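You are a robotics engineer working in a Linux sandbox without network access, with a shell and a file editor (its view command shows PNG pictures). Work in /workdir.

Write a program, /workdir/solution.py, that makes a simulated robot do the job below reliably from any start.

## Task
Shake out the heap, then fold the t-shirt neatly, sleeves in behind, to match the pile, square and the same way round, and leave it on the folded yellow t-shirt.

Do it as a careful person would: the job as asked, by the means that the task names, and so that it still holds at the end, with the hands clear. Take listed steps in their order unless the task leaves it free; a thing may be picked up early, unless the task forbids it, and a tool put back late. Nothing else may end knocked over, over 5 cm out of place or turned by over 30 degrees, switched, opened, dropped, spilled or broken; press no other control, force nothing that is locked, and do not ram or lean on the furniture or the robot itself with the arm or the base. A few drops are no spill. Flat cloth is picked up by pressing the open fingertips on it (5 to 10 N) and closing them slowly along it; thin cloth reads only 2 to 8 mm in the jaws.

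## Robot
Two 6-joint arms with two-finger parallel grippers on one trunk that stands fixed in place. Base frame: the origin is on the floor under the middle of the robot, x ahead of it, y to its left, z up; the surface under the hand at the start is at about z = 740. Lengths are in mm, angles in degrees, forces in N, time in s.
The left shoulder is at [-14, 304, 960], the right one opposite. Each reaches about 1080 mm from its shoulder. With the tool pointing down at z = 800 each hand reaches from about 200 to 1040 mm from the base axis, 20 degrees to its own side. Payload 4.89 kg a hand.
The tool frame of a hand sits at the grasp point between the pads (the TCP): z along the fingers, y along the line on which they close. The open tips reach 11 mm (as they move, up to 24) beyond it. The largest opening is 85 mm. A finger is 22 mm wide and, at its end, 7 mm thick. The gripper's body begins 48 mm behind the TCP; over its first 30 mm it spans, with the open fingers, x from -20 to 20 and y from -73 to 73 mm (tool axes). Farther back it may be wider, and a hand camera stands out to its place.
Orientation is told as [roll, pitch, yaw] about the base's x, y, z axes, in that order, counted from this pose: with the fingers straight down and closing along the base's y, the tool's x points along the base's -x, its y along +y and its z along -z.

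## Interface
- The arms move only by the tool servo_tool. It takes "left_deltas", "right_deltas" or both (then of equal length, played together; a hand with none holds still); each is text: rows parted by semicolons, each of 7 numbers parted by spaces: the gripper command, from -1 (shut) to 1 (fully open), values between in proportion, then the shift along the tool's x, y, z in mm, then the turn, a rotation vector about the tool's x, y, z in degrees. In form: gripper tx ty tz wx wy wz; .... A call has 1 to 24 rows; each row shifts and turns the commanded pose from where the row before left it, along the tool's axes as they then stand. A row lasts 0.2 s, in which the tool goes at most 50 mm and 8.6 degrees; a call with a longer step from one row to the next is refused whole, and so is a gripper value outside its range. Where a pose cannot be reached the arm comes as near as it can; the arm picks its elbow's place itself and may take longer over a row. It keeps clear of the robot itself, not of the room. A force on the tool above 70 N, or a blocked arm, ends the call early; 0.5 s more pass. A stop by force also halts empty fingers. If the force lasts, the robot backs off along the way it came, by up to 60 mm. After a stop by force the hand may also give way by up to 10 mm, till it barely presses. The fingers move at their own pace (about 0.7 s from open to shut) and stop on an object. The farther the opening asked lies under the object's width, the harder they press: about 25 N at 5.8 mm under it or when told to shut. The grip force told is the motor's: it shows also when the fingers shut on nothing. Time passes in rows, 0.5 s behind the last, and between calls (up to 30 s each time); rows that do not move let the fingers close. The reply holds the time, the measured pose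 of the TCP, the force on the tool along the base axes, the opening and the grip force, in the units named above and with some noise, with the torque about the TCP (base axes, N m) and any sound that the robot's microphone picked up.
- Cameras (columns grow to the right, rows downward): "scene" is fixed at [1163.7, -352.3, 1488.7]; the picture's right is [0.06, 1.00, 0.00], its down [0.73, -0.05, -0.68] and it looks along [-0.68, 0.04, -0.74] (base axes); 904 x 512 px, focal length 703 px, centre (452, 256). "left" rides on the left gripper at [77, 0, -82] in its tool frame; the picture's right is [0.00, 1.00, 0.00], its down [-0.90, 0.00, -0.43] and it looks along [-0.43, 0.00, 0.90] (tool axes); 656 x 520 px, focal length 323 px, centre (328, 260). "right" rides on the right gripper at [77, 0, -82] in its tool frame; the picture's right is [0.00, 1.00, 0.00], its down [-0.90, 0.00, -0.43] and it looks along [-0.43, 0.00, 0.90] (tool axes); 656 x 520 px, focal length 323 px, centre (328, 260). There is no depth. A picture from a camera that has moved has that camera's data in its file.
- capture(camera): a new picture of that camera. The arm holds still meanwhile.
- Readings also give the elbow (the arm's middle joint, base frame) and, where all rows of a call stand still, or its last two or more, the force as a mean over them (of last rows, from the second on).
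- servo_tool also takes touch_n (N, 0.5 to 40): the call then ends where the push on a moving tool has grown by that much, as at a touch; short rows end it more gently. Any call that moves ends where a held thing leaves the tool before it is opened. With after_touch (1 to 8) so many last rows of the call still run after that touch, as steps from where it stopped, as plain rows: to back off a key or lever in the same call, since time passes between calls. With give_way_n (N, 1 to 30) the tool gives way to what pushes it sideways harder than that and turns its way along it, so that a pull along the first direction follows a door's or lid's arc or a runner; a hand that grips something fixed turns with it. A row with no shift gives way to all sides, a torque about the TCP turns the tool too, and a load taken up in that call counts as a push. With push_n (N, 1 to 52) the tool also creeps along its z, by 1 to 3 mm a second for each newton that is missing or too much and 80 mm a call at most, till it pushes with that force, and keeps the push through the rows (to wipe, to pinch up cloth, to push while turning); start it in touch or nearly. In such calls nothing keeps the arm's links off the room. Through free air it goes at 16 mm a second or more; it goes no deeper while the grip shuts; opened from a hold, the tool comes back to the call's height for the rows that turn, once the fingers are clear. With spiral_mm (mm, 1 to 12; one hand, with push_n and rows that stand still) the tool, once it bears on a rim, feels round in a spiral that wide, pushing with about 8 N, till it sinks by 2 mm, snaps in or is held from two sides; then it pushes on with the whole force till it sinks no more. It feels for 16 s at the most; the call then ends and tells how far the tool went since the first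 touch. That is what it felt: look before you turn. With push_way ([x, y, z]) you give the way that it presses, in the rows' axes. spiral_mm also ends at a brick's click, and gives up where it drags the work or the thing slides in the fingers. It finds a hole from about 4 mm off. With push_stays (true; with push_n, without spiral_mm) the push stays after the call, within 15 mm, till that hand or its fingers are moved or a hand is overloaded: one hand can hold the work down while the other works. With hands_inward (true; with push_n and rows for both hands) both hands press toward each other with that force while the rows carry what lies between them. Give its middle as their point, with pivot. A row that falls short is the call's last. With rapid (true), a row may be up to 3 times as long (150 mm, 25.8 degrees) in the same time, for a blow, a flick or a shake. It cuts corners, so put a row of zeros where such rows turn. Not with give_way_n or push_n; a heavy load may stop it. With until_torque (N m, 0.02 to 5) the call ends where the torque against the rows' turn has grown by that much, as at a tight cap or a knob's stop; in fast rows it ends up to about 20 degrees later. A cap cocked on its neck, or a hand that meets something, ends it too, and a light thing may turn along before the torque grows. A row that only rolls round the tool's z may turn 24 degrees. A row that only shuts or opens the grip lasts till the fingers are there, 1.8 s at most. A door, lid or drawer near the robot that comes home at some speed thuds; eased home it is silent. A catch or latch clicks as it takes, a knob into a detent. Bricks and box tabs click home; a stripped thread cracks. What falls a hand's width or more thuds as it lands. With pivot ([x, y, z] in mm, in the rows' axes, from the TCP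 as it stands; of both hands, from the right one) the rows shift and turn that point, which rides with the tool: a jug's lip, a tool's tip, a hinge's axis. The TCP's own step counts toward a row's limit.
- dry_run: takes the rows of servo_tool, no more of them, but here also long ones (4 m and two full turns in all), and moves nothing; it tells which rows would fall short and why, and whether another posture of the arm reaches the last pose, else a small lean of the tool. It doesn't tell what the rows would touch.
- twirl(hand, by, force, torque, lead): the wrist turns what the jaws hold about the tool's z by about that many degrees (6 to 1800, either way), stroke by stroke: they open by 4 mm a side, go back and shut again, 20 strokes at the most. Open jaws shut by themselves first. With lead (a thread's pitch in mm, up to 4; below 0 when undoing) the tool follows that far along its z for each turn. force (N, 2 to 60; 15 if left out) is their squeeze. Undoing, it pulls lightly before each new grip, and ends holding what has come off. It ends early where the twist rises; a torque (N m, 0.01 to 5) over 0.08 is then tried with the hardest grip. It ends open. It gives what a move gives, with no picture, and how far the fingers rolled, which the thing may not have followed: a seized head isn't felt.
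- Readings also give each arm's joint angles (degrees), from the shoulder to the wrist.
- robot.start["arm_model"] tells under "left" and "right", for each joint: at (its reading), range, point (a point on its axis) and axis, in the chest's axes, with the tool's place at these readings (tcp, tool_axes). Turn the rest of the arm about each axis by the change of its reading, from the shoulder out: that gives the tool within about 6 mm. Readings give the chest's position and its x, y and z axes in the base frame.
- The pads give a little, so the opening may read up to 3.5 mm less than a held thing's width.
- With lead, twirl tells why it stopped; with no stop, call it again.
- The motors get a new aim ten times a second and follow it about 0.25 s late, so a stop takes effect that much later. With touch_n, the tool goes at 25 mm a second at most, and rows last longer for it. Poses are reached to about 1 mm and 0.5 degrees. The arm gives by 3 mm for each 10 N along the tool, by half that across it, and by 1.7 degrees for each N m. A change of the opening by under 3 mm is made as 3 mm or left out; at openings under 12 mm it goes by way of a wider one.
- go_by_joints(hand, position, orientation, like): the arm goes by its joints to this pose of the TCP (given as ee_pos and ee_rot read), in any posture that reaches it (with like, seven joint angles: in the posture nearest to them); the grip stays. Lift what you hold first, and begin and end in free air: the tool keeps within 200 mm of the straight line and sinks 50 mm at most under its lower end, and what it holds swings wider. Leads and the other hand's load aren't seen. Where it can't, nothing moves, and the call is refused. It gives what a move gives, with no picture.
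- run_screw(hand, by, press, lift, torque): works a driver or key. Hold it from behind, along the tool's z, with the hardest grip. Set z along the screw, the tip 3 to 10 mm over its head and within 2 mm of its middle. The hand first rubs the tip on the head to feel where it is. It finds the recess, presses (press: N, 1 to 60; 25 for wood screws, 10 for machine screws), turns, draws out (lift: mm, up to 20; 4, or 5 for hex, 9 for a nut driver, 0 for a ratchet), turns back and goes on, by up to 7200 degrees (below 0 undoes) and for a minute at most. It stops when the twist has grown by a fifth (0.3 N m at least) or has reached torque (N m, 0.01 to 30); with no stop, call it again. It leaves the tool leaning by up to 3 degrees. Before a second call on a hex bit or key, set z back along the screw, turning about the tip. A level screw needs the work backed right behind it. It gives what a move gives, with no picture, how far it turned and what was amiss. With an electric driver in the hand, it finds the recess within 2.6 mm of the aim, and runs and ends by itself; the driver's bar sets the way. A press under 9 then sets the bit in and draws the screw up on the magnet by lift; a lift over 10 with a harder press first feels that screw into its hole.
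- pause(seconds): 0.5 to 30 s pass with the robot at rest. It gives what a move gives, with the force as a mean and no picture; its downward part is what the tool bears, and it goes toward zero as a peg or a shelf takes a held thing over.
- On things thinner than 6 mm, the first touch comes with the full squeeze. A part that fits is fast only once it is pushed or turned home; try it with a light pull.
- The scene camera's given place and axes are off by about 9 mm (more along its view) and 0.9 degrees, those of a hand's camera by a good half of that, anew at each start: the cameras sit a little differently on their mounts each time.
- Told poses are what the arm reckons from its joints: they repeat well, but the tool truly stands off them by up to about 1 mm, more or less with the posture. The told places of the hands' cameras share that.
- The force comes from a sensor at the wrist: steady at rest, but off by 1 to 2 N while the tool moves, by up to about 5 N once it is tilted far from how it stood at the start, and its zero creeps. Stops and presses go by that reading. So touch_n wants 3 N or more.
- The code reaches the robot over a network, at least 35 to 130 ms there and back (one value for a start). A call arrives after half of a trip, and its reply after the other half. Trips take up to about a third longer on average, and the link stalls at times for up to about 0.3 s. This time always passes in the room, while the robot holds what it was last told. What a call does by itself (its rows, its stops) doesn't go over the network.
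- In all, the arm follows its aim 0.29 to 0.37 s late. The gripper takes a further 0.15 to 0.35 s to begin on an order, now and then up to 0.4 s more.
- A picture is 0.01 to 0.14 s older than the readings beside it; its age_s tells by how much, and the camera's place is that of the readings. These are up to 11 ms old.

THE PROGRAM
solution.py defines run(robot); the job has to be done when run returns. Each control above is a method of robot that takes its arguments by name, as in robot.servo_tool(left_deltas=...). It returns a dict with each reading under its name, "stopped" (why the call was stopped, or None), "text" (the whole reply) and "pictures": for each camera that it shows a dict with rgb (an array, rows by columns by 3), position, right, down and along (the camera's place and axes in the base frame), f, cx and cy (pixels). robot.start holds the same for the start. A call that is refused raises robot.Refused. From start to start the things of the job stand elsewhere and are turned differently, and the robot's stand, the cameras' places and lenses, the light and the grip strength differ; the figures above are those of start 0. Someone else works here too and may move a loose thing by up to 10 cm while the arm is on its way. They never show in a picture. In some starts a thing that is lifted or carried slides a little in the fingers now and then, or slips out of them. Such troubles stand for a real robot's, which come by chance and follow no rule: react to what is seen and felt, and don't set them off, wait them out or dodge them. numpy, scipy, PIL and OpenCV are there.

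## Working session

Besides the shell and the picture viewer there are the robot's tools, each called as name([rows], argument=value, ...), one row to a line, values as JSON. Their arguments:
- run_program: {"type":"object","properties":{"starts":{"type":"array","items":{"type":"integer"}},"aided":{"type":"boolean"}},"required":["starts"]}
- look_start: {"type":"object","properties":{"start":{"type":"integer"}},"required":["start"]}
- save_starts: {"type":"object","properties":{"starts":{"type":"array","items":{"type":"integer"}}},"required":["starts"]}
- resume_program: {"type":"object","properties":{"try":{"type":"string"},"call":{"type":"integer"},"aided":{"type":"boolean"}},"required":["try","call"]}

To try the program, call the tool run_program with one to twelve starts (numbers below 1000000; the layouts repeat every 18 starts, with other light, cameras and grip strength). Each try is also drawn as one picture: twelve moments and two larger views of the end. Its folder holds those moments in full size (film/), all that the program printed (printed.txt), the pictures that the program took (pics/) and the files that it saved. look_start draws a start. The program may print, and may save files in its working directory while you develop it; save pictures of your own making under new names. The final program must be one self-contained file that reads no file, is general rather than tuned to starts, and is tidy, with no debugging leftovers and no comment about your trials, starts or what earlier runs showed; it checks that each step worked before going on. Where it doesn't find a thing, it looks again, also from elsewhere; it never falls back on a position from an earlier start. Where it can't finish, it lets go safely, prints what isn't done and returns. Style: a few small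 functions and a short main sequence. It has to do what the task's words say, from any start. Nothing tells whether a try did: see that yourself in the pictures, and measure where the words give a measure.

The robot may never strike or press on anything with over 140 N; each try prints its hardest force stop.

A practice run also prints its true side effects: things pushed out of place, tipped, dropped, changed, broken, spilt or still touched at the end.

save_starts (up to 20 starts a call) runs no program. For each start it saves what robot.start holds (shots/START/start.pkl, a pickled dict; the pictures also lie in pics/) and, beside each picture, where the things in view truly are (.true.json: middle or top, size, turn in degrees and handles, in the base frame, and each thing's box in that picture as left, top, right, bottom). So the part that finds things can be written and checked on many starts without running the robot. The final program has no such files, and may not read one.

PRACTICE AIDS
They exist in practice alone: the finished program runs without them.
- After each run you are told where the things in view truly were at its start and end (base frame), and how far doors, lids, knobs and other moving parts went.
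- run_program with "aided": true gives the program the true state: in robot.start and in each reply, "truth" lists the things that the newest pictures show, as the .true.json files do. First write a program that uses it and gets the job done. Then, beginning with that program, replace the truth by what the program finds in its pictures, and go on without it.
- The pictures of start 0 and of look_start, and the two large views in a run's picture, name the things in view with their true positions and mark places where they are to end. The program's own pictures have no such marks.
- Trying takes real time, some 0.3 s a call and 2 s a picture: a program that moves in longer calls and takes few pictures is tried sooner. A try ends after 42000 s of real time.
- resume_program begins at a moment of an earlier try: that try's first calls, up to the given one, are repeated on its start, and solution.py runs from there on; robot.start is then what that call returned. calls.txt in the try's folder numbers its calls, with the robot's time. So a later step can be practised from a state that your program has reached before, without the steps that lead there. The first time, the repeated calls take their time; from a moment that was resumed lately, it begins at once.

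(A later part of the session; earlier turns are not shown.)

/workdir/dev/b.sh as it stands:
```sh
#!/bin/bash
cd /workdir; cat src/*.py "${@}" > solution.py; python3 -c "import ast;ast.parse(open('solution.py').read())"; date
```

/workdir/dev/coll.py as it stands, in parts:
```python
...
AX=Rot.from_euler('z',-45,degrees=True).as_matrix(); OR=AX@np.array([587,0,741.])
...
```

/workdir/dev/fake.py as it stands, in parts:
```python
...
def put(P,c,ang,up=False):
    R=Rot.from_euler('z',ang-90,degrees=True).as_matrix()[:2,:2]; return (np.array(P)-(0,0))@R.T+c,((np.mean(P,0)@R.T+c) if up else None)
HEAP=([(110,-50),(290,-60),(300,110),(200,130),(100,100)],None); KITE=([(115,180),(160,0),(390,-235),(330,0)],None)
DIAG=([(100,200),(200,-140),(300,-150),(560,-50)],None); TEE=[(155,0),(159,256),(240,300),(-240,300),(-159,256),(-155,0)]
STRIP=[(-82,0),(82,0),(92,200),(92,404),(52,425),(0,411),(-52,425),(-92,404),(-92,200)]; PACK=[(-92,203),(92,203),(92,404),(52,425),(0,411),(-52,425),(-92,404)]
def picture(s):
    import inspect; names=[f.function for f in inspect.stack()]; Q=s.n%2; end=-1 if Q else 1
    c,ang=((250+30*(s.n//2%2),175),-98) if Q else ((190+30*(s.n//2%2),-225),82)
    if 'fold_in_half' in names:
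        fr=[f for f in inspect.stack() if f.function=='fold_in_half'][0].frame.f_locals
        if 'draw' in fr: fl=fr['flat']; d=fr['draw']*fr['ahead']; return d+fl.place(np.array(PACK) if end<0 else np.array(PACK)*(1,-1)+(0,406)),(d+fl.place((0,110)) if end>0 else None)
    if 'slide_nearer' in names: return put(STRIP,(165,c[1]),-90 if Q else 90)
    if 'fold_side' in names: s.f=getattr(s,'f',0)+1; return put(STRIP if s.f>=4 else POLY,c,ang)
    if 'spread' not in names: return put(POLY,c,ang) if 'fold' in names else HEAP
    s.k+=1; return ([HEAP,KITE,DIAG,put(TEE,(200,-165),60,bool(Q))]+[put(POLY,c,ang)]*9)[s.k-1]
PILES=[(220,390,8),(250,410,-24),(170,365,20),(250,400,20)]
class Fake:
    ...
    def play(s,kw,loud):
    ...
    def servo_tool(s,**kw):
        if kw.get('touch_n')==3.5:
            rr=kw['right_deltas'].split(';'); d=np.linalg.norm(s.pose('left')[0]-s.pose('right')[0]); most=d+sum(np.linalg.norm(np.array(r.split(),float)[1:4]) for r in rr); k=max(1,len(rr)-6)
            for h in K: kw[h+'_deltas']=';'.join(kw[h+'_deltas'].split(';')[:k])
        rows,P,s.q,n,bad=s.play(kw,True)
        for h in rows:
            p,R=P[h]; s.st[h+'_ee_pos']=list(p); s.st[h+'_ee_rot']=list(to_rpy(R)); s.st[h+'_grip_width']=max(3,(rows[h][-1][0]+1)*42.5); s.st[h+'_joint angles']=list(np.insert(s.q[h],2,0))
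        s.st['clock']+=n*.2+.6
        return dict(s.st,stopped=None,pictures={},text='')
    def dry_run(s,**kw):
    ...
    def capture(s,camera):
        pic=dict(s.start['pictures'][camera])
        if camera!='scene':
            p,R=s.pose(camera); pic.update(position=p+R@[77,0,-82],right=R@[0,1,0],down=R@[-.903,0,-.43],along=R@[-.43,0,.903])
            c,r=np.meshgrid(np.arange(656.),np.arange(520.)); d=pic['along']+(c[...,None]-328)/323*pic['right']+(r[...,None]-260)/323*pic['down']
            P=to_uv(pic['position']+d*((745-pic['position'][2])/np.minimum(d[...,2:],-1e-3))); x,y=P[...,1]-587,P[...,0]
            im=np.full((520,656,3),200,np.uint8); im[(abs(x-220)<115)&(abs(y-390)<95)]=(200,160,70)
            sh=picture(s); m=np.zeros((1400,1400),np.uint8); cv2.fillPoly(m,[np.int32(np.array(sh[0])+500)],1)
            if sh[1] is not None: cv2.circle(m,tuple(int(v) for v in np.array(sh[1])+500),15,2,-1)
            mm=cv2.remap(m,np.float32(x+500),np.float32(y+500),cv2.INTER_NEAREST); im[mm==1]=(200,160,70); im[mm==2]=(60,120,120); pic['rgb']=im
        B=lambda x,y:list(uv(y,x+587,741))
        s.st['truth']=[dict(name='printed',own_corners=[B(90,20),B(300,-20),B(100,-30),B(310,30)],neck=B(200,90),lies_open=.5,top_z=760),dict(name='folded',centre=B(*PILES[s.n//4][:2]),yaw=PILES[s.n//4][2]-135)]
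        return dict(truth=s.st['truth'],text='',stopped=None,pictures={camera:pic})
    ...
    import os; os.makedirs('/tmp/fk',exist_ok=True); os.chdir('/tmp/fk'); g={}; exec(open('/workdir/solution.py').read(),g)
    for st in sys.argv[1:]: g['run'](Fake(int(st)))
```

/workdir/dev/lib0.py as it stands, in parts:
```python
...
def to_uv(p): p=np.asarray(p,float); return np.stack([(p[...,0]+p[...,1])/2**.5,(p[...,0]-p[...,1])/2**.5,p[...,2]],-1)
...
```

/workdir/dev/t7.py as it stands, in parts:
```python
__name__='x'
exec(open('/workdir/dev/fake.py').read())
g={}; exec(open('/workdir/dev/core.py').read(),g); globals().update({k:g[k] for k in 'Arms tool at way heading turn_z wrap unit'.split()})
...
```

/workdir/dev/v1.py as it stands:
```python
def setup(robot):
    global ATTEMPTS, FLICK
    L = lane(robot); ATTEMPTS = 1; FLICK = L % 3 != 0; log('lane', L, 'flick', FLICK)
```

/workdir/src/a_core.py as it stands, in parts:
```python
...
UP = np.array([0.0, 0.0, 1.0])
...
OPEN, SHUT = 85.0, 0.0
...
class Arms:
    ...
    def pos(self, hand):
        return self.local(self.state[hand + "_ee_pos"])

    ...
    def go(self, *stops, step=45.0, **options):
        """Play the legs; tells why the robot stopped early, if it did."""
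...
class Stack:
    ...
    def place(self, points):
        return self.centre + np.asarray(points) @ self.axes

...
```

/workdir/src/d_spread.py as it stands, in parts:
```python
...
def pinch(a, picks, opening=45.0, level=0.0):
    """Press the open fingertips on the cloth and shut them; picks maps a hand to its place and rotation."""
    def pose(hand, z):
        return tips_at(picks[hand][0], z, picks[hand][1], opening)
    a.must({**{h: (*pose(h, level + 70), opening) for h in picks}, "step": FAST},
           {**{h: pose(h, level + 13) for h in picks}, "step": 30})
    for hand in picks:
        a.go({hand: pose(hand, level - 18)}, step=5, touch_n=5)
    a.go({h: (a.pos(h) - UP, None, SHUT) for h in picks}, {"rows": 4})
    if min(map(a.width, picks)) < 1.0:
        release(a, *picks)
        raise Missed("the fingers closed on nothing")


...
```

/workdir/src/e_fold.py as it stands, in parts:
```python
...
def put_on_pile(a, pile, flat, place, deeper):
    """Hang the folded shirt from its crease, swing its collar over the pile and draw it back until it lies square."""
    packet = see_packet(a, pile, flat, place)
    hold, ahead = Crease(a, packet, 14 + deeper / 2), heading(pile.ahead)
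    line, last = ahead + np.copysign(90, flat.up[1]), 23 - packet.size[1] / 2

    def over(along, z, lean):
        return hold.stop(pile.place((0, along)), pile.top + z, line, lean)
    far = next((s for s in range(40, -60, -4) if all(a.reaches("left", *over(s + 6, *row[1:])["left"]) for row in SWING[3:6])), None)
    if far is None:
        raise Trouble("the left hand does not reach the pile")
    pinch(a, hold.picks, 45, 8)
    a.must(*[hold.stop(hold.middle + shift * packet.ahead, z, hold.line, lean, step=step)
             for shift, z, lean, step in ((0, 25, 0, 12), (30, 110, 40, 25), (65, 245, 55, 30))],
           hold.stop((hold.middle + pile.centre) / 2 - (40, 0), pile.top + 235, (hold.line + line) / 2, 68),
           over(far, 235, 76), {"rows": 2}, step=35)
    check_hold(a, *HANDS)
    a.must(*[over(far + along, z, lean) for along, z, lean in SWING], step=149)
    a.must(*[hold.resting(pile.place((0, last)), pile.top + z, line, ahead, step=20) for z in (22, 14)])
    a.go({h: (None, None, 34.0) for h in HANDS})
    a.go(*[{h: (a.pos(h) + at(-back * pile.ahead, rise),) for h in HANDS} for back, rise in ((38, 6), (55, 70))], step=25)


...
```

```bash
cd /workdir && python3 - <<'EOF'
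import re
def sub(p,*pairs):
    s=open(p).read()
    for a,b in pairs:
        assert a in s,a
        s=s.replace(a,b)
    open(p,'w').write(s)
sub('src/d_spread.py',('a.go({h: (a.pos(h) - UP, None, SHUT) for h in picks}, {"rows": 4})','a.go({h: (a.pos(h) - UP,) for h in picks}, {h: (None, None, SHUT) for h in picks})'))
sub('src/e_fold.py',(', 400)',', 430)'),('for z in (22, 14)','for z in (24, 18)'))
sub('dev/fake.py',
("""    if 'fold_in_half' in names:
        fr=[f for f in inspect.stack() if f.function=='fold_in_half'][0].frame.f_locals
        if 'draw' in fr: fl=fr['flat']; d=fr['draw']*fr['ahead']; return d+fl.place(np.array(PACK) if end<0 else np.array(PACK)*(1,-1)+(0,406)),(d+fl.place((0,110)) if end>0 else None)
    if 'slide_nearer' in names: return put(STRIP,(165,c[1]),-90 if Q else 90)
    if 'fold_side' in names: s.f=getattr(s,'f',0)+1; return put(STRIP if s.f>=4 else POLY,c,ang)
""","""    if 'see_packet' in names: return put(PACK,(160,85+203),-90,not Q)
    if 'slide_nearer' in names and 'see_again' in names: return put(STRIP,c,ang)
    if 'slide_nearer' in names or 'fold_in_half' in names: return put(STRIP,(160,c[1]),-90 if Q else 90)
    if 'fold_flap' in names: s.f=getattr(s,'f',0)+1; return put(STRIP if s.f%3==0 else POLY,c,ang)
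"""),
("STRIP=[(-82,0),(82,0),(92,200),(92,404),(52,425),(0,411),(-52,425),(-92,404),(-92,200)]; PACK=[(-92,203),(92,203),","STRIP=[(-72,0),(72,0),(86,200),(92,404),(52,425),(0,411),(-52,425),(-92,404),(-86,200)]; PACK=[(-86,198),(86,198),"),
("KITE=([(115,180),(160,0),(390,-235),(330,0)],None)","KITE=([(115,180),(160,0),(390,-235),(330,0)],None); TRI=[(155,0),(159,256),(195,245),(243,325),(132,386),(52,425),(0,411),(-52,425),(-132,386),(-243,325),(-195,245),(-159,256)]"),
("[HEAP,KITE,DIAG,put","[HEAP,KITE,put(TRI,(500,-160+290),200-0) and put(np.array(TRI)*(-1,1),(490,90),200) and (lambda P:(np.array(P[0])+(95,200)-P[0][9],None))(put(TRI,(0,0),200)),put"),
("im=np.full((520,656,3),200,np.uint8); im[(abs(x-220)<115)&(abs(y-390)<95)]=(200,160,70)",
 "im=np.full((520,656,3),200,np.uint8); im[x<-4]=110; px,py,th=PILES[s.n//4]; P2=to_uv(pic['position']+d*((782-pic['position'][2])/np.minimum(d[...,2:],-1e-3))); z=((P2[...,1]-587-px)+1j*(P2[...,0]-py))*np.exp(-1j*np.radians(th))\n            im[(abs(z.real)<135)&(abs(z.imag)<115)]=(70,82,77); im[(abs(z.real)<109)&(abs(z.imag)<90)]=(200,160,70); im[abs(z+45)<18]=(60,120,120)"),
("        rows,P,s.q,n,bad=s.play(kw,True)\n","        stop=None\n        if kw.get('touch_n',0)>3:\n            h=[k for k in kw if k.endswith('deltas')][0]; p,R=s.pose(h[:-7]); t=(p+23*R[:,2]-OR)@AX; lev=51 if t[1]>290 else 0; kw[h]=';'.join(kw[h].split(';')[:max(1,int(round((t[2]-lev)/5)))]); stop='changed by as much'\n        rows,P,s.q,n,bad=s.play(kw,True)\n"),
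("return dict(s.st,stopped=None,pictures={},text='')","return dict(s.st,stopped=stop,pictures={},text='')"),
("    for st in sys.argv[1:]: g['run'](Fake(int(st)))","    for st in sys.argv[1:]: print('==',st); g['run'](Fake(int(st)))"))
EOF
dev/b.sh dev/hook.py dev/v1.py; rm -f /tmp/fk/*; time python3 dev/fake.py 0; grep -v TRUE /tmp/fk/log.txt | cut -c1-170 | grep -v "^look"
```

```text
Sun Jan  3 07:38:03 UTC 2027
== 0
  !! CLEAR 18 L[-16. -79. 356.] R[ 459. -330.  356.]
  !! REACH right [ 180. -193.   40.] [-56.  34. 153. 223.  88.  88.] err 0
  !! REACH right [ 141. -187.  111.] [-56.  10. 159. 204.  88.  87.] err 0
  !! CLEAR 9 L[ 35. -57. 129.] R[ 222. -101.  140.]
  !! CLEAR -2 L[  70. -109.   41.] R[ 234. -114.   44.]
  !! CLEAR 7 L[  70. -109.   19.] R[ 234. -114.   40.]
  !! CLEAR 8 L[  70. -109.   18.] R[ 234. -114.   25.]
  !! CLEAR 13 L[  69. -108.   29.] R[ 235. -114.   34.]
  !! CLEAR 21 L[198. 286. 295.] R[212. 430. 312.]
  !! CLEAR 24 L[139. 304. 342.] R[138. 454. 359.]
  !! CLEAR 24 L[174. 305. 107.] R[168. 462. 114.]
  !! CLEAR -51 L[133. 288.  90.] R[108. 454.  88.]
  !! CLEAR -50 L[114. 286.  93.] R[ 89. 451.  91.]
  !! CLEAR -49 L[ 79. 280. 160.] R[ 54. 446. 158.]
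lane 0 flick False
felt (array([368.,  -2.]), 30, -30) 2.3105190943372946
FRAME -44.9 [581.    0.  742.3] lens [-0.8 -0.9 -0.2]
STACK ['see_pile', 'find_pile', 'run'] [226.9 388.9] 7.9 [179.4 218.2] out 1 print 972.0 [  0.  -45.4]
felt (array([226.9, 388.9]), 110, 0) 49.999635922891756
STACK ['see_pile', 'find_pile', 'run'] [226.8 389.1] 8.0 [179.5 218.3] out 1 print 964.0 [  0.1 -45. ]
SHIRT A33 hem0.2 side0.0 top0.00    
pinched        #25 t=28.0 wall=1 | l [-130.  200.  260.] F[0. 0. 0.] w85.0 | r [282. -49.  21.] F[0. 0. 0.] w3.0
SHIRT A35 hem0.0 side0.0 top0.72    
pinched        #36 t=44.6 wall=2 | l [127. 164.  19.] F[0. 0. 0.] w3.0 | r [ 383. -216.   21.] F[0. 0. 0.] w3.0
taut 537       #39 t=51.6 wall=2 | l [ 25.  40. 430.] F[0. 0. 0.] w3.0 | r [ 499. -212.  430.] F[0. 0. 0.] w3.0
lay ((-10, -80), (110, 175), 355, False)
SHIRT A98 hem1.0 side1.0 top0.00  HEM  
pinched        #52 t=65.8 wall=2 | l [ 83. -71.  18.] F[0. 0. 0.] w3.0 | r [ 334. -223.   21.] F[0. 0. 0.] w3.0
taut 310       #55 t=72.4 wall=2 | l [ 92. 125. 455.] F[0. 0. 0.] w3.0 | r [399.  82. 455.] F[0. 0. 0.] w3.0
lay ((96, 190), (47, -185), 425, False)
SHIRT A136 hem1.0 side1.0 top1.00  HEM NECK FLAT
SHIRT A136 hem1.0 side1.0 top1.00  HEM NECK FLAT
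pose [226.4  -7.9 351.9] widths [[-155.0, 155.0], [-156.0, 156.0], [-158.0, 158.0], [-202.0, 200.0], [-144.0, 145.0]]
pinched        #68 t=85.6 wall=3 | l [-130.  200.  260.] F[0. 0. 0.] w85.0 | r [  60. -175.   22.] F[0. 0. 0.] w3.0
pose [226.3  -8.  351.9] widths [[-156.0, 155.0], [-156.0, 156.0], [-158.0, 159.0], [-202.0, 201.0], [-146.0, 144.0]]
pinched        #76 t=96.0 wall=3 | l [-130.  200.  260.] F[0. 0. 0.] w85.0 | r [47. 96. 22.] F[0. 0. 0.] w3.0
pose [226.9  -6.5 351.9] widths [[-75.0, 74.0], [-80.0, 79.0], [-86.0, 85.0], [-89.0, 88.0], [-91.0, 91.0]]
pose [226.5  -8.  351.9] widths [[-155.0, 155.0], [-157.0, 157.0], [-157.0, 158.0], [-201.0, 201.0], [-145.0, 144.0]]
pinched        #86 t=107.4 wall=4 | l [-130.  200.  260.] F[0. 0. 0.] w85.0 | r [ 344. -217.   22.] F[0. 0. 0.] w3.0
pose [225.9  -8.1 351.9] widths [[-155.0, 156.0], [-156.0, 157.0], [-157.0, 159.0], [-201.0, 202.0], [-145.0, 144.0]]
pinched        #94 t=117.8 wall=4 | l [-130.  200.  260.] F[0. 0. 0.] w85.0 | r [427.  43.  22.] F[0. 0. 0.] w3.0
pose [226.5  -6.5 351.9] widths [[-74.0, 75.0], [-80.0, 80.0], [-86.0, 85.0], [-89.0, 89.0], [-91.0, 91.0]]
pose [226.5  -6.3 351.9] widths [[-75.0, 75.0], [-80.0, 80.0], [-86.0, 85.0], [-89.0, 89.0], [-90.0, 91.0]]
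pinched        #105 t=130.4 wall=5 | l [155. 129.  19.] F[0. 0. 0.] w3.0 | r [ 141. -131.   21.] F[0. 0. 0.] w3.0
pose [166.5  -4.  359.9] widths [[-74.0, 74.0], [-80.0, 79.0], [-85.0, 85.0], [-89.0, 87.0], [-92.0, 90.0]]
pinched        #116 t=142.4 wall=5 | l [ 88. 168.  19.] F[0. 0. 0.] w3.0 | r [245. 162.  23.] F[0. 0. 0.] w3.0
STACK ['see_pile', 'attempt', 'run'] [226.8 388.9] 8.0 [179.5 218.4] out 1 print 968.0 [ -0.1 -45.1]
STACK ['see_packet', 'put_on_pile', 'until_gripped'] [165.5 -22. ] 90.0 [177. 220.] out 6 print 664.0 [  0.1 -43.7]
pinched        #128 t=160.2 wall=6 | l [  76. -110.   17.] F[0. 0. 0.] w3.0 | r [ 240. -115.   24.] F[0. 0. 0.] w3.0
above          #131 t=167.4 wall=6 | l [222. 313. 293.] F[0. 0. 0.] w3.0 | r [220. 462. 311.] F[0. 0. 0.] w3.0
landed         #133 t=169.4 wall=6 | l [191. 308. 108.] F[0. 0. 0.] w3.0 | r [189. 463. 117.] F[0. 0. 0.] w3.0
put            #134 t=171.2 wall=6 | l [140. 287.  89.] F[0. 0. 0.] w3.0 | r [115. 452.  87.] F[0. 0. 0.] w3.0
STACK ['see_pile', 'lies_neatly', 'hooked'] [226.9 388.8] 7.9 [174.7 212.2] out 1 print 928.0 [ -0.  -43.8]
NEAT True
done           #139 t=176.8 wall=6 | l [-130.  200.  260.] F[0. 0. 0.] w85.0 | r [227. 327. 400.] F[0. 0. 0.] w85.0
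real	0m6.485s
user	0m6.274s
sys	0m0.448s
```

```bash
cd /workdir && ls && wc -l src/*.py dev/*.py && cat src/a_core.py src/b_shirt.py
```

```text
dev
pics
runs
shots
solution.py
src
start0
   304 src/a_core.py
   128 src/b_shirt.py
   115 src/c_look.py
   209 src/d_spread.py
   208 src/e_fold.py
    25 dev/big.py
    42 dev/chain.py
    20 dev/coll.py
   265 dev/core.py
   265 dev/core_old.py
    15 dev/crop.py
    47 dev/dbg.py
    11 dev/done.py
    11 dev/e1.py
    23 dev/e2.py
    11 dev/e3.py
    70 dev/fake.py
    14 dev/fit.py
    20 dev/fk2.py
     9 dev/guard.py
    93 dev/hook.py
     2 dev/keys.py
     1 dev/keys_out.py
    46 dev/kin.py
    67 dev/lib0.py
    10 dev/m.py
    10 dev/mk.py
    19 dev/mont.py
   118 dev/p1.py
   179 dev/p2.py
   435 dev/p3.py
    17 dev/rows.py
     9 dev/sc.py
    16 dev/seq.py
   148 dev/shirt.py
    13 dev/t1.py
    15 dev/t2.py
     9 dev/t3.py
    22 dev/t4.py
    20 dev/t5.py
    25 dev/t6.py
     8 dev/t7.py
    23 dev/top.py
     3 dev/v1.py
    15 dev/x0.py
    27 dev/x1.py
    71 dev/x2.py
  3233 total
"""Shake out the t-shirt, fold it like those on the pile and lay it on top of them."""
import cv2
import numpy as np
from scipy import ndimage
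from scipy.optimize import least_squares
from scipy.spatial.transform import Rotation


class Trouble(Exception):
    """A step did not work."""


class Missed(Trouble):
    """A pinch came up empty; the cloth lies much as it did."""


# ---------------------------------------------------------------- geometry
UP = np.array([0.0, 0.0, 1.0])
DOWN = np.diag([-1.0, 1.0, -1.0])


def unit(v):
    v = np.asarray(v, float)
    return v / max(np.linalg.norm(v), 1e-9)


def heading(v):
    return float(np.degrees(np.arctan2(v[1], v[0])))


def way(angle):
    return np.array([np.cos(np.radians(angle)), np.sin(np.radians(angle))])


def wrap(angle, period=360.0):
    return (angle + period / 2) % period - period / 2


def at(xy, z):
    return np.array([xy[0], xy[1], z], float)


def turn_z(angle):
    return Rotation.from_euler("z", angle, degrees=True).as_matrix()


def swing(tilt, toward):
    """The turn that swings what points down toward this heading."""
    return Rotation.from_rotvec(tilt * at(way(toward - 90), 0), degrees=True).as_matrix()


def tool(yaw, tilt=0.0, toward=None):
    """Fingers down and turned by yaw, then their tips swung by tilt toward a heading."""
    return swing(tilt, yaw if toward is None else toward) @ turn_z(yaw) @ DOWN


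def yaw_of(rotation):
    return wrap(heading(rotation[:, 1]) - 90)


def spin_between(start, end):
    """The turn from one rotation of the tool to another, the way round that the wrist can go."""
    spin = Rotation.from_matrix(start.T @ end).as_rotvec(degrees=True)
    change = yaw_of(end) - yaw_of(start)
    return spin - 360 * unit(spin) if abs(change) > 120 and change * (start @ spin)[2] < 0 else spin


def extent(points, axis, band, step=10.0):
    """The usual least and greatest coordinate of an outline along one axis, over a band of the other."""
    cuts = [points[abs(points[:, 1 - axis] - c) <= step / 2, axis] for c in np.arange(band[0], band[1] + 1, step)]
    ends = [(cut.min(), cut.max()) for cut in cuts if len(cut)]
    return np.median(ends, axis=0) if ends else np.zeros(2)


# ---------------------------------------------------------------- the robot
HANDS = ("left", "right")
OPEN, SHUT = 85.0, 0.0
ARM_BASE = {"left": (60.0, 420.0, 0.0), "right": (60.0, -420.0, 0.0)}
ARM_SPAN = {"left": 798.0, "right": 750.0}
WRIST_SIDE = {"left": 127.0, "right": -127.0}
WRIST_OUT, WRIST_DROP = 100.0, 242.0
SURFACE = 740.0


def tip_reach(opening):
    """How far the fingertips stand beyond the TCP at this opening."""
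    return 57.15 * np.sqrt(1 - ((opening / 2 - 5.1) / 57.15) ** 2) - 32.6


def as_text(rows):
    return "; ".join(" ".join("%.3f" % x for x in row) for row in rows)


class View:
    """A picture with its camera's pose."""

    def __init__(self, rgb, origin, axes, f, centre):
        self.rgb, self.origin, self.axes, self.f, self.centre = rgb, origin, axes, f, centre

    def project(self, points):
        local = (np.asarray(points, float) - self.origin) @ self.axes
        return self.centre + self.f * local[..., :2] / np.maximum(local[..., 2:], 1.0)

    def sample(self, image, grid, z, outside=0.0):
        """The values that an image of this view has on a grid of places at height z."""
        pixels = self.project(np.dstack([grid, np.full(grid.shape[:2], z)])).astype(np.float32)
        return cv2.remap(image.astype(np.float32), pixels[..., 0], pixels[..., 1], cv2.INTER_LINEAR, borderValue=outside)


class Arms:
    """The robot in the table's frame: x from its near edge inward, y to the left, z up from its top."""

    def __init__(self, robot):
        self.robot, self.state = robot, dict(robot.start)
        self.origin, self.axes = SURFACE * UP, np.eye(3)
        self.opening = {h: OPEN for h in HANDS}
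        self.lens_shift = np.zeros(3)  # the right camera's offset from its given place, in its own axes
        self.wide = True               # whether the left wrist keeps wide of the right shoulder

    def local(self, point):
        return (np.asarray(point, float) - self.origin) @ self.axes

    def pos(self, hand):
        return self.local(self.state[hand + "_ee_pos"])

    def rot(self, hand):
        return self.axes.T @ Rotation.from_euler("xyz", self.state[hand + "_ee_rot"], degrees=True).as_matrix() @ DOWN

    def yaw(self, hand):
        return yaw_of(self.rot(hand))

    def width(self, hand):
        return float(self.state[hand + "_grip_width"])

    def base(self, hand):
        return self.local(np.add(self.robot.start["chest position"], ARM_BASE[hand]))

    def look(self):
        picture = self.robot.capture(camera="right")["pictures"]["right"]
        axes = self.axes.T @ np.array([picture["right"], picture["down"], picture["along"]], float).T
        return View(picture["rgb"], self.local(picture["position"]) + axes @ self.lens_shift, axes,
                    picture["f"], np.array([picture["cx"], picture["cy"]]) - 0.5)

    def rows(self, stops, step):
        """The rows of straight legs. A stop maps a hand to (position, rotation, opening), where None keeps what was;
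        it may also give its own "step" in mm a row, or its least number of "rows"."""
        hands = [h for h in HANDS if any(h in stop for stop in stops)]
        now = {h: (self.pos(h), self.rot(h), self.opening[h]) for h in hands}
        rows = {h: [] for h in hands}
        for stop in stops:
            goal = {h: [old if new is None else new for new, old in zip((*stop.get(h, ()), None, None, None), now[h])]
                    for h in hands}
            shift = {h: goal[h][0] - now[h][0] for h in hands}
            spin = {h: spin_between(now[h][1], goal[h][1]) for h in hands}
            pace = stop.get("step", step)
            need = max(max(np.linalg.norm(shift[h]) / pace, np.linalg.norm(spin[h]) / max(8.0, pace / 6.0)) for h in hands)
            count = max(stop.get("rows", 1), int(np.ceil(need)))
            for h in hands:
                command = np.clip(2 * goal[h][2] / OPEN - 1, -1, 1)
                for k in range(count):
                    axes = now[h][1] @ Rotation.from_rotvec(spin[h] * k / count, degrees=True).as_matrix()
                    rows[h].append((command, *(shift[h] @ axes / count), *(spin[h] / count)))
            now = goal
        return {h: np.array(rows[h]) for h in hands}

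    def go(self, *stops, step=45.0, **options):
        """Play the legs; tells why the robot stopped early, if it did."""
        rows = self.rows(stops, step)
        every = np.vstack(list(rows.values()))
        if np.linalg.norm(every[:, 1:4], axis=1).max() > 49.9 or np.linalg.norm(every[:, 4:], axis=1).max() > 8.5:
            options["rapid"] = True
        for first in range(0, len(every) // len(rows), 24):
            part = {h: r[first:first + 24] for h, r in rows.items()}
            try:
                self.state.update(self.robot.servo_tool(**{h + "_deltas": as_text(r) for h, r in part.items()}, **options))
            except self.robot.Refused as refusal:
                return str(refusal)
            self.opening.update({h: (r[-1, 0] + 1) * OPEN / 2 for h, r in part.items()})
            if self.state["stopped"]:
                return self.state["stopped"]
            if "out of reach" in self.state["text"]:
                return "a pose was out of reach"
        return None

    def must(self, *stops, **options):
        reason = self.go(*stops, **options)
        if reason:
            raise Trouble(reason)

    def can(self, *stops):
        """Would the arms get through these legs?"""
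        rows = self.rows([{h: stop[h] for h in HANDS if h in stop} for stop in stops], 140.0)
        return "fall short" not in self.robot.dry_run(**{h + "_deltas": as_text(r[:24]) for h, r in rows.items()})["text"]

    def reaches(self, hand, point, rotation):
        """Is this pose within the arm's length?"""
        wrist = point - WRIST_DROP * rotation[:, 2] - self.base(hand)
        aside = np.arcsin(np.clip(WRIST_SIDE[hand] / np.linalg.norm(wrist[:2]), -1, 1))
        ahead = way(heading(wrist) + np.degrees(aside))
        link = WRIST_OUT * unit([-rotation[2, 2], rotation[:2, 2] @ ahead])
        return np.hypot(wrist[:2] @ ahead - link[0], wrist[2] - link[1]) <= ARM_SPAN[hand]

    def toward(self, hand, point):
        """The heading in which the fingers lean."""
        outward = heading(np.asarray(point)[:2] - self.base(hand)[:2])
        return outward - (np.interp(point[1], (-150, 0, 150), (30, 24, 0)) if hand == "left" and self.wide else 0)

    def lean(self, hand, point, yaw=None):
        """The least tilt of the fingers with which the arm reaches this point."""
        toward = self.toward(hand, point)
        radius = np.linalg.norm(point[:2] - self.base(hand)[:2])
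        least = np.interp(point[1], (-30, 100), (42, 24)) if hand == "left" else np.interp(radius, (280, 370), (-20, 0))
        most = np.interp(point[2], (20, 400), (54, 80))
        return next((tilt for tilt in np.arange(least, most, 2.0)
                     if self.reaches(hand, point, tool(toward if yaw is None else yaw, tilt, toward))), most)

    def pose(self, hand, point, yaw=None):
        toward = self.toward(hand, point)
        return point, tool(toward if yaw is None else yaw, self.lean(hand, point, yaw), toward)


# ---------------------------------------------------------------- seeing, on a map of the table
CELL = 2.0
MAP_CORNER = np.array([-80.0, -340.0])
MAP_POINTS = MAP_CORNER + CELL * np.stack(np.meshgrid(np.arange(385), np.arange(520), indexing="ij"), -1)


def to_cells(points):
    return (np.asarray(points, float) - MAP_CORNER) / CELL


def from_cells(cells):
    return np.asarray(cells, float) * CELL + MAP_CORNER


def values_at(field, points):
    return ndimage.map_coordinates(field, to_cells(points).T, order=1, mode="nearest")


def colour_maps(view, z=4.0):
    """Map masks, at height z, of the yellow cloth, its teal print and the green board; the table counts as white."""
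    image = cv2.GaussianBlur(view.rgb.astype(np.float32), (0, 0), 0.7) + 1
    light = image.min(-1)
    r, g, b = np.moveaxis(image / image[light >= np.percentile(light, 70)].mean(0), -1, 0)
    yellow = (b < 0.68 * g) & (g > 0.62 * r) & (g < 0.97 * r) & (r > 0.15)
    teal = (r < 0.79 * g) & (b > 0.70 * g) & (g > 0.25)
    green = (r < 0.92 * g) & (b > 0.80 * g) & (b < 1.03 * g) & (g > 0.22) & (g < 0.65)
    yellow, teal, green = (view.sample(mask, MAP_POINTS, z) > 0.5 for mask in (yellow, teal, green))
    cloth = ndimage.binary_closing(yellow | teal & ndimage.binary_closing(yellow, iterations=8), iterations=2)
    cloth = ndimage.binary_fill_holes(ndimage.binary_opening(cloth, iterations=2))
    return cloth, cloth & teal, ndimage.binary_opening(green & ~cloth, iterations=2)


def fill(polygon):
    mask = np.zeros(MAP_POINTS.shape[:2], np.uint8)
    cv2.fillPoly(mask, [np.round(to_cells(polygon)[:, ::-1]).astype(np.int32)], 1)
    return mask > 0


def area(mask):
    return mask.sum() * CELL ** 2


def middle_of(mask):
    return MAP_POINTS[mask].mean(0)


def distance_from(mask):
    return CELL * ndimage.distance_transform_edt(~mask)


def blobs(mask, least_area):
    """The connected parts of a map mask, largest first."""
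    labels = ndimage.label(mask)[0]
    sizes = np.bincount(labels.ravel())[1:] * CELL ** 2
    return [labels == k + 1 for k in np.argsort(-sizes) if sizes[k] >= least_area]


def outline(mask):
    contour = max(cv2.findContours(mask.astype(np.uint8), cv2.RETR_EXTERNAL, cv2.CHAIN_APPROX_NONE)[0], key=len)
    return from_cells(contour[:, 0, ::-1])


class Stack:
    """Folded cloth from above, as a rectangle: u runs across it and v toward the collar, from its centre."""

    def __init__(self, mask, printed, collar):
        self.mask, self.printed, edge = mask, printed & mask, outline(mask)
        angle = cv2.minAreaRect(edge.astype(np.float32))[2]
        self.ahead = way(heading(collar) + wrap(angle - heading(collar), 90))
        self.axes = np.array([(self.ahead[1], -self.ahead[0]), self.ahead])
        own = (edge - middle_of(mask)) @ self.axes.T
        limits = np.array([extent(own, 0, (-80, 70)), (extent(own, 1, (-60, 60))[0], own[:, 1].max())])
        self.centre, self.size = middle_of(mask) + limits.mean(1) @ self.axes, np.ptp(limits, axis=1)
        self.edge = self.own(edge)

    def place(self, points):
        return self.centre + np.asarray(points) @ self.axes

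    def own(self, points):
        return (points - self.centre) @ self.axes.T

    def sticks_out(self):
        return (abs(self.edge) - self.size / 2).max()


# ---------------------------------------------------------------- the shirt's cut
# Half of its outline when flat: u across from the middle, v up from the hem; each edge has a name.
CUT = [((0, 0), "hem"), ((155, 0), "side"), ((159, 256), "sleeve"), ((195, 245), "sleeve"), ((243, 325), "arm"),
       ((132, 386), "top"), ((52, 425), "top"), ((30, 415), "top"), ((0, 411), None)]
HALF_BODY, LENGTH = 158.0, 425.0


def cut_samples(spacing=8.0):
    """Points along the flat outline, with their outward normals and the names of their edges."""
    points, normals, names = [], [], []
    for (start, name), (end, _) in zip(CUT, CUT[1:]):
        edge = np.subtract(end, start)
        count = int(round(np.linalg.norm(edge) / spacing))
        for side in (-1, 1):
            points += [(start + edge * (k + 0.5) / count) * (side, 1) for k in range(count)]
            normals += [unit([edge[1] * side, -edge[0]])] * count
            names += [name] * count
    return np.array(points), np.array(normals), np.array(names)


CUT_POINTS, CUT_NORMALS, CUT_NAMES = cut_samples()
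CUT_WEIGHTS = np.array([{"sleeve": 0.4, "arm": 0.6, "top": 1.5}.get(name, 1.0) for name in CUT_NAMES])
CUT_POLYGON = np.array([p for p, _ in CUT] + [(-u, v) for (u, v), _ in CUT[-2:0:-1]], float)
CUT_MIDDLE = np.array([0.0, 220.0])


class Shirt:
    """The cloth on the map, with the flat cut laid over it where their edges agree best."""

    def __init__(self, mask, printed):
        self.mask, self.printed, self.edge = mask, printed & mask, outline(mask)
        self.area, self.middle, self.front_up = area(mask), middle_of(mask), bool(area(self.printed) > 250)
        self.depth = cv2.GaussianBlur(distance_from(mask) - distance_from(~mask), (0, 0), 1.5)
        self.slope = np.gradient(self.depth, CELL)
        self.pose = max((self.refine(pose) for pose in self.guesses()), key=self.merit)
        own = self.own(self.edge)
        self.neckline = own[(abs(own[:, 0]) < 72) & (own[:, 1] > CUT_MIDDLE[1])]

    @property
    def up(self):
        return way(self.pose[2] + 90)

    def place(self, points, pose=None):
        """From the cut's coordinates to the map."""
        pose = self.pose if pose is None else pose
        return (np.asarray(points, float) - CUT_MIDDLE) @ turn_z(pose[2])[:2, :2].T + pose[:2]

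    def own(self, points):
        """From the map to the cut's coordinates."""
        return (np.asarray(points, float) - self.pose[:2]) @ turn_z(self.pose[2])[:2, :2] + CUT_MIDDLE

    def guesses(self, coarse=3, reach=55):
        """The few poses of the cut that match a coarse map best."""
        size = CELL * coarse
        cells = cv2.blur(self.mask.astype(np.float32), (coarse, coarse))[::coarse, ::coarse]
        kernel = np.zeros((2 * reach + 1,) * 2, np.float32)
        for sign in (-1, 1):
            spots = np.round((CUT_POINTS - CUT_MIDDLE + sign * 7 * CUT_NORMALS) / size).astype(int) + reach
            np.add.at(kernel, tuple(spots.T), -sign * CUT_WEIGHTS)
        inside = np.round((CUT_POLYGON - CUT_MIDDLE) / size + reach).astype(np.int32)[:, ::-1]
        kernel = cv2.GaussianBlur(kernel, (0, 0), 0.9) + cv2.fillPoly(np.zeros_like(kernel), [inside], 0.025)
        found = []
        for angle in range(0, 360, 5):
            turned = cv2.warpAffine(kernel, cv2.getRotationMatrix2D((reach, reach), angle, 1.0), kernel.shape)
            _, score, _, (col, row) = cv2.minMaxLoc(cv2.filter2D(cells, -1, turned, borderType=cv2.BORDER_CONSTANT))
            found.append((score, (*from_cells([row * coarse, col * coarse]), angle)))
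        peaks = [f for k, f in enumerate(found) if f[0] >= max(found[k - 1][0], found[(k + 1) % len(found)][0])]
        return [np.array(pose, float) for _, pose in sorted(peaks, reverse=True)[:5]]

    def misfit(self, pose):
        """Per sample of the cut: how far it lies outside the cloth's edge, and whether that edge runs its way."""
        gap, sx, sy = (values_at(field, self.place(CUT_POINTS, pose)) for field in (self.depth, *self.slope))
        normals = CUT_NORMALS @ turn_z(pose[2])[:2, :2].T
        return gap, sx * normals[:, 0] + sy * normals[:, 1] > 0.7 * np.hypot(sx, sy)

    def refine(self, pose):
        gap, parallel = self.misfit(pose)
        weights = CUT_WEIGHTS * (parallel & (abs(gap) < 25))
        return least_squares(lambda p: np.r_[weights * self.misfit(p)[0], 0.05 * (p - pose)], pose,
                             loss="cauchy", f_scale=5.0, max_nfev=12).x

    def merit(self, pose):
        gap, parallel = self.misfit(pose)
        stray = area(self.mask & ~fill(self.place(CUT_POLYGON, pose)))
        return (CUT_WEIGHTS * parallel * np.exp(-(gap / 9) ** 2)).sum() - stray / 1000

    def follow(self, marks, now, guess):
        """Move the cut till these points of it lie on the cloth's edge again; guess is a shift, perhaps with a turn."""
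        def moved(change):
            return self.pose + np.pad(change, (0, 3 - len(change)))
        self.pose = moved(least_squares(lambda change: values_at(now.depth, self.place(marks, moved(change))), guess,
                                        loss="soft_l1", f_scale=3.0).x)

    def shows(self, name, within=11.0):
        """The share of this edge of the cut that is an edge of the cloth, on the worse side."""
        gap, parallel = self.misfit(self.pose)
        agrees = parallel & (abs(gap) < within)
        return min(agrees[(CUT_NAMES == name) & (CUT_POINTS[:, 0] * side > 0)].mean() for side in (-1, 1))

    def shows_hem(self):
        return self.area > 85000 and self.shows("hem", 16) >= 0.4 and self.shows("side", 16) >= 0.3

    def shows_neck(self):
        return self.area > 75000 and self.shows("top") >= 0.55

    def lies_flat(self):
        own = self.own(self.edge)
        return (self.area > 118000 and self.shows("top") >= 0.5 and np.ptp(extent(own, 1, (-25, 25))) > LENGTH - 42
                and np.ptp(extent(own, 0, (130, 220))) > 2 * HALF_BODY - 25)

    def farthest(self, point):
        return self.edge[np.argmax(np.linalg.norm(self.edge - point, axis=1))]

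    def corner_near(self, point, outward):
        """The point of the outline, about here, that sticks out most this way."""
        beyond = np.maximum(np.linalg.norm(self.edge - point, axis=1) - 45, 0)
        return self.edge[np.argmax(self.edge @ outward - 2 * beyond)]

    def inward(self, tip):
        return unit(middle_of(self.mask & (np.linalg.norm(MAP_POINTS - tip, axis=-1) < 35)) - tip)

    def hem_corners(self):
        return [self.corner_near(p, unit(p - self.place((0, HALF_BODY)))) for p in self.place([(-HALF_BODY, 0), (HALF_BODY, 0)])]

    def sleeve_tips(self):
        return [self.corner_near(self.place((side * 225, 320)), side * way(self.pose[2])) for side in (-1, 1)]
```

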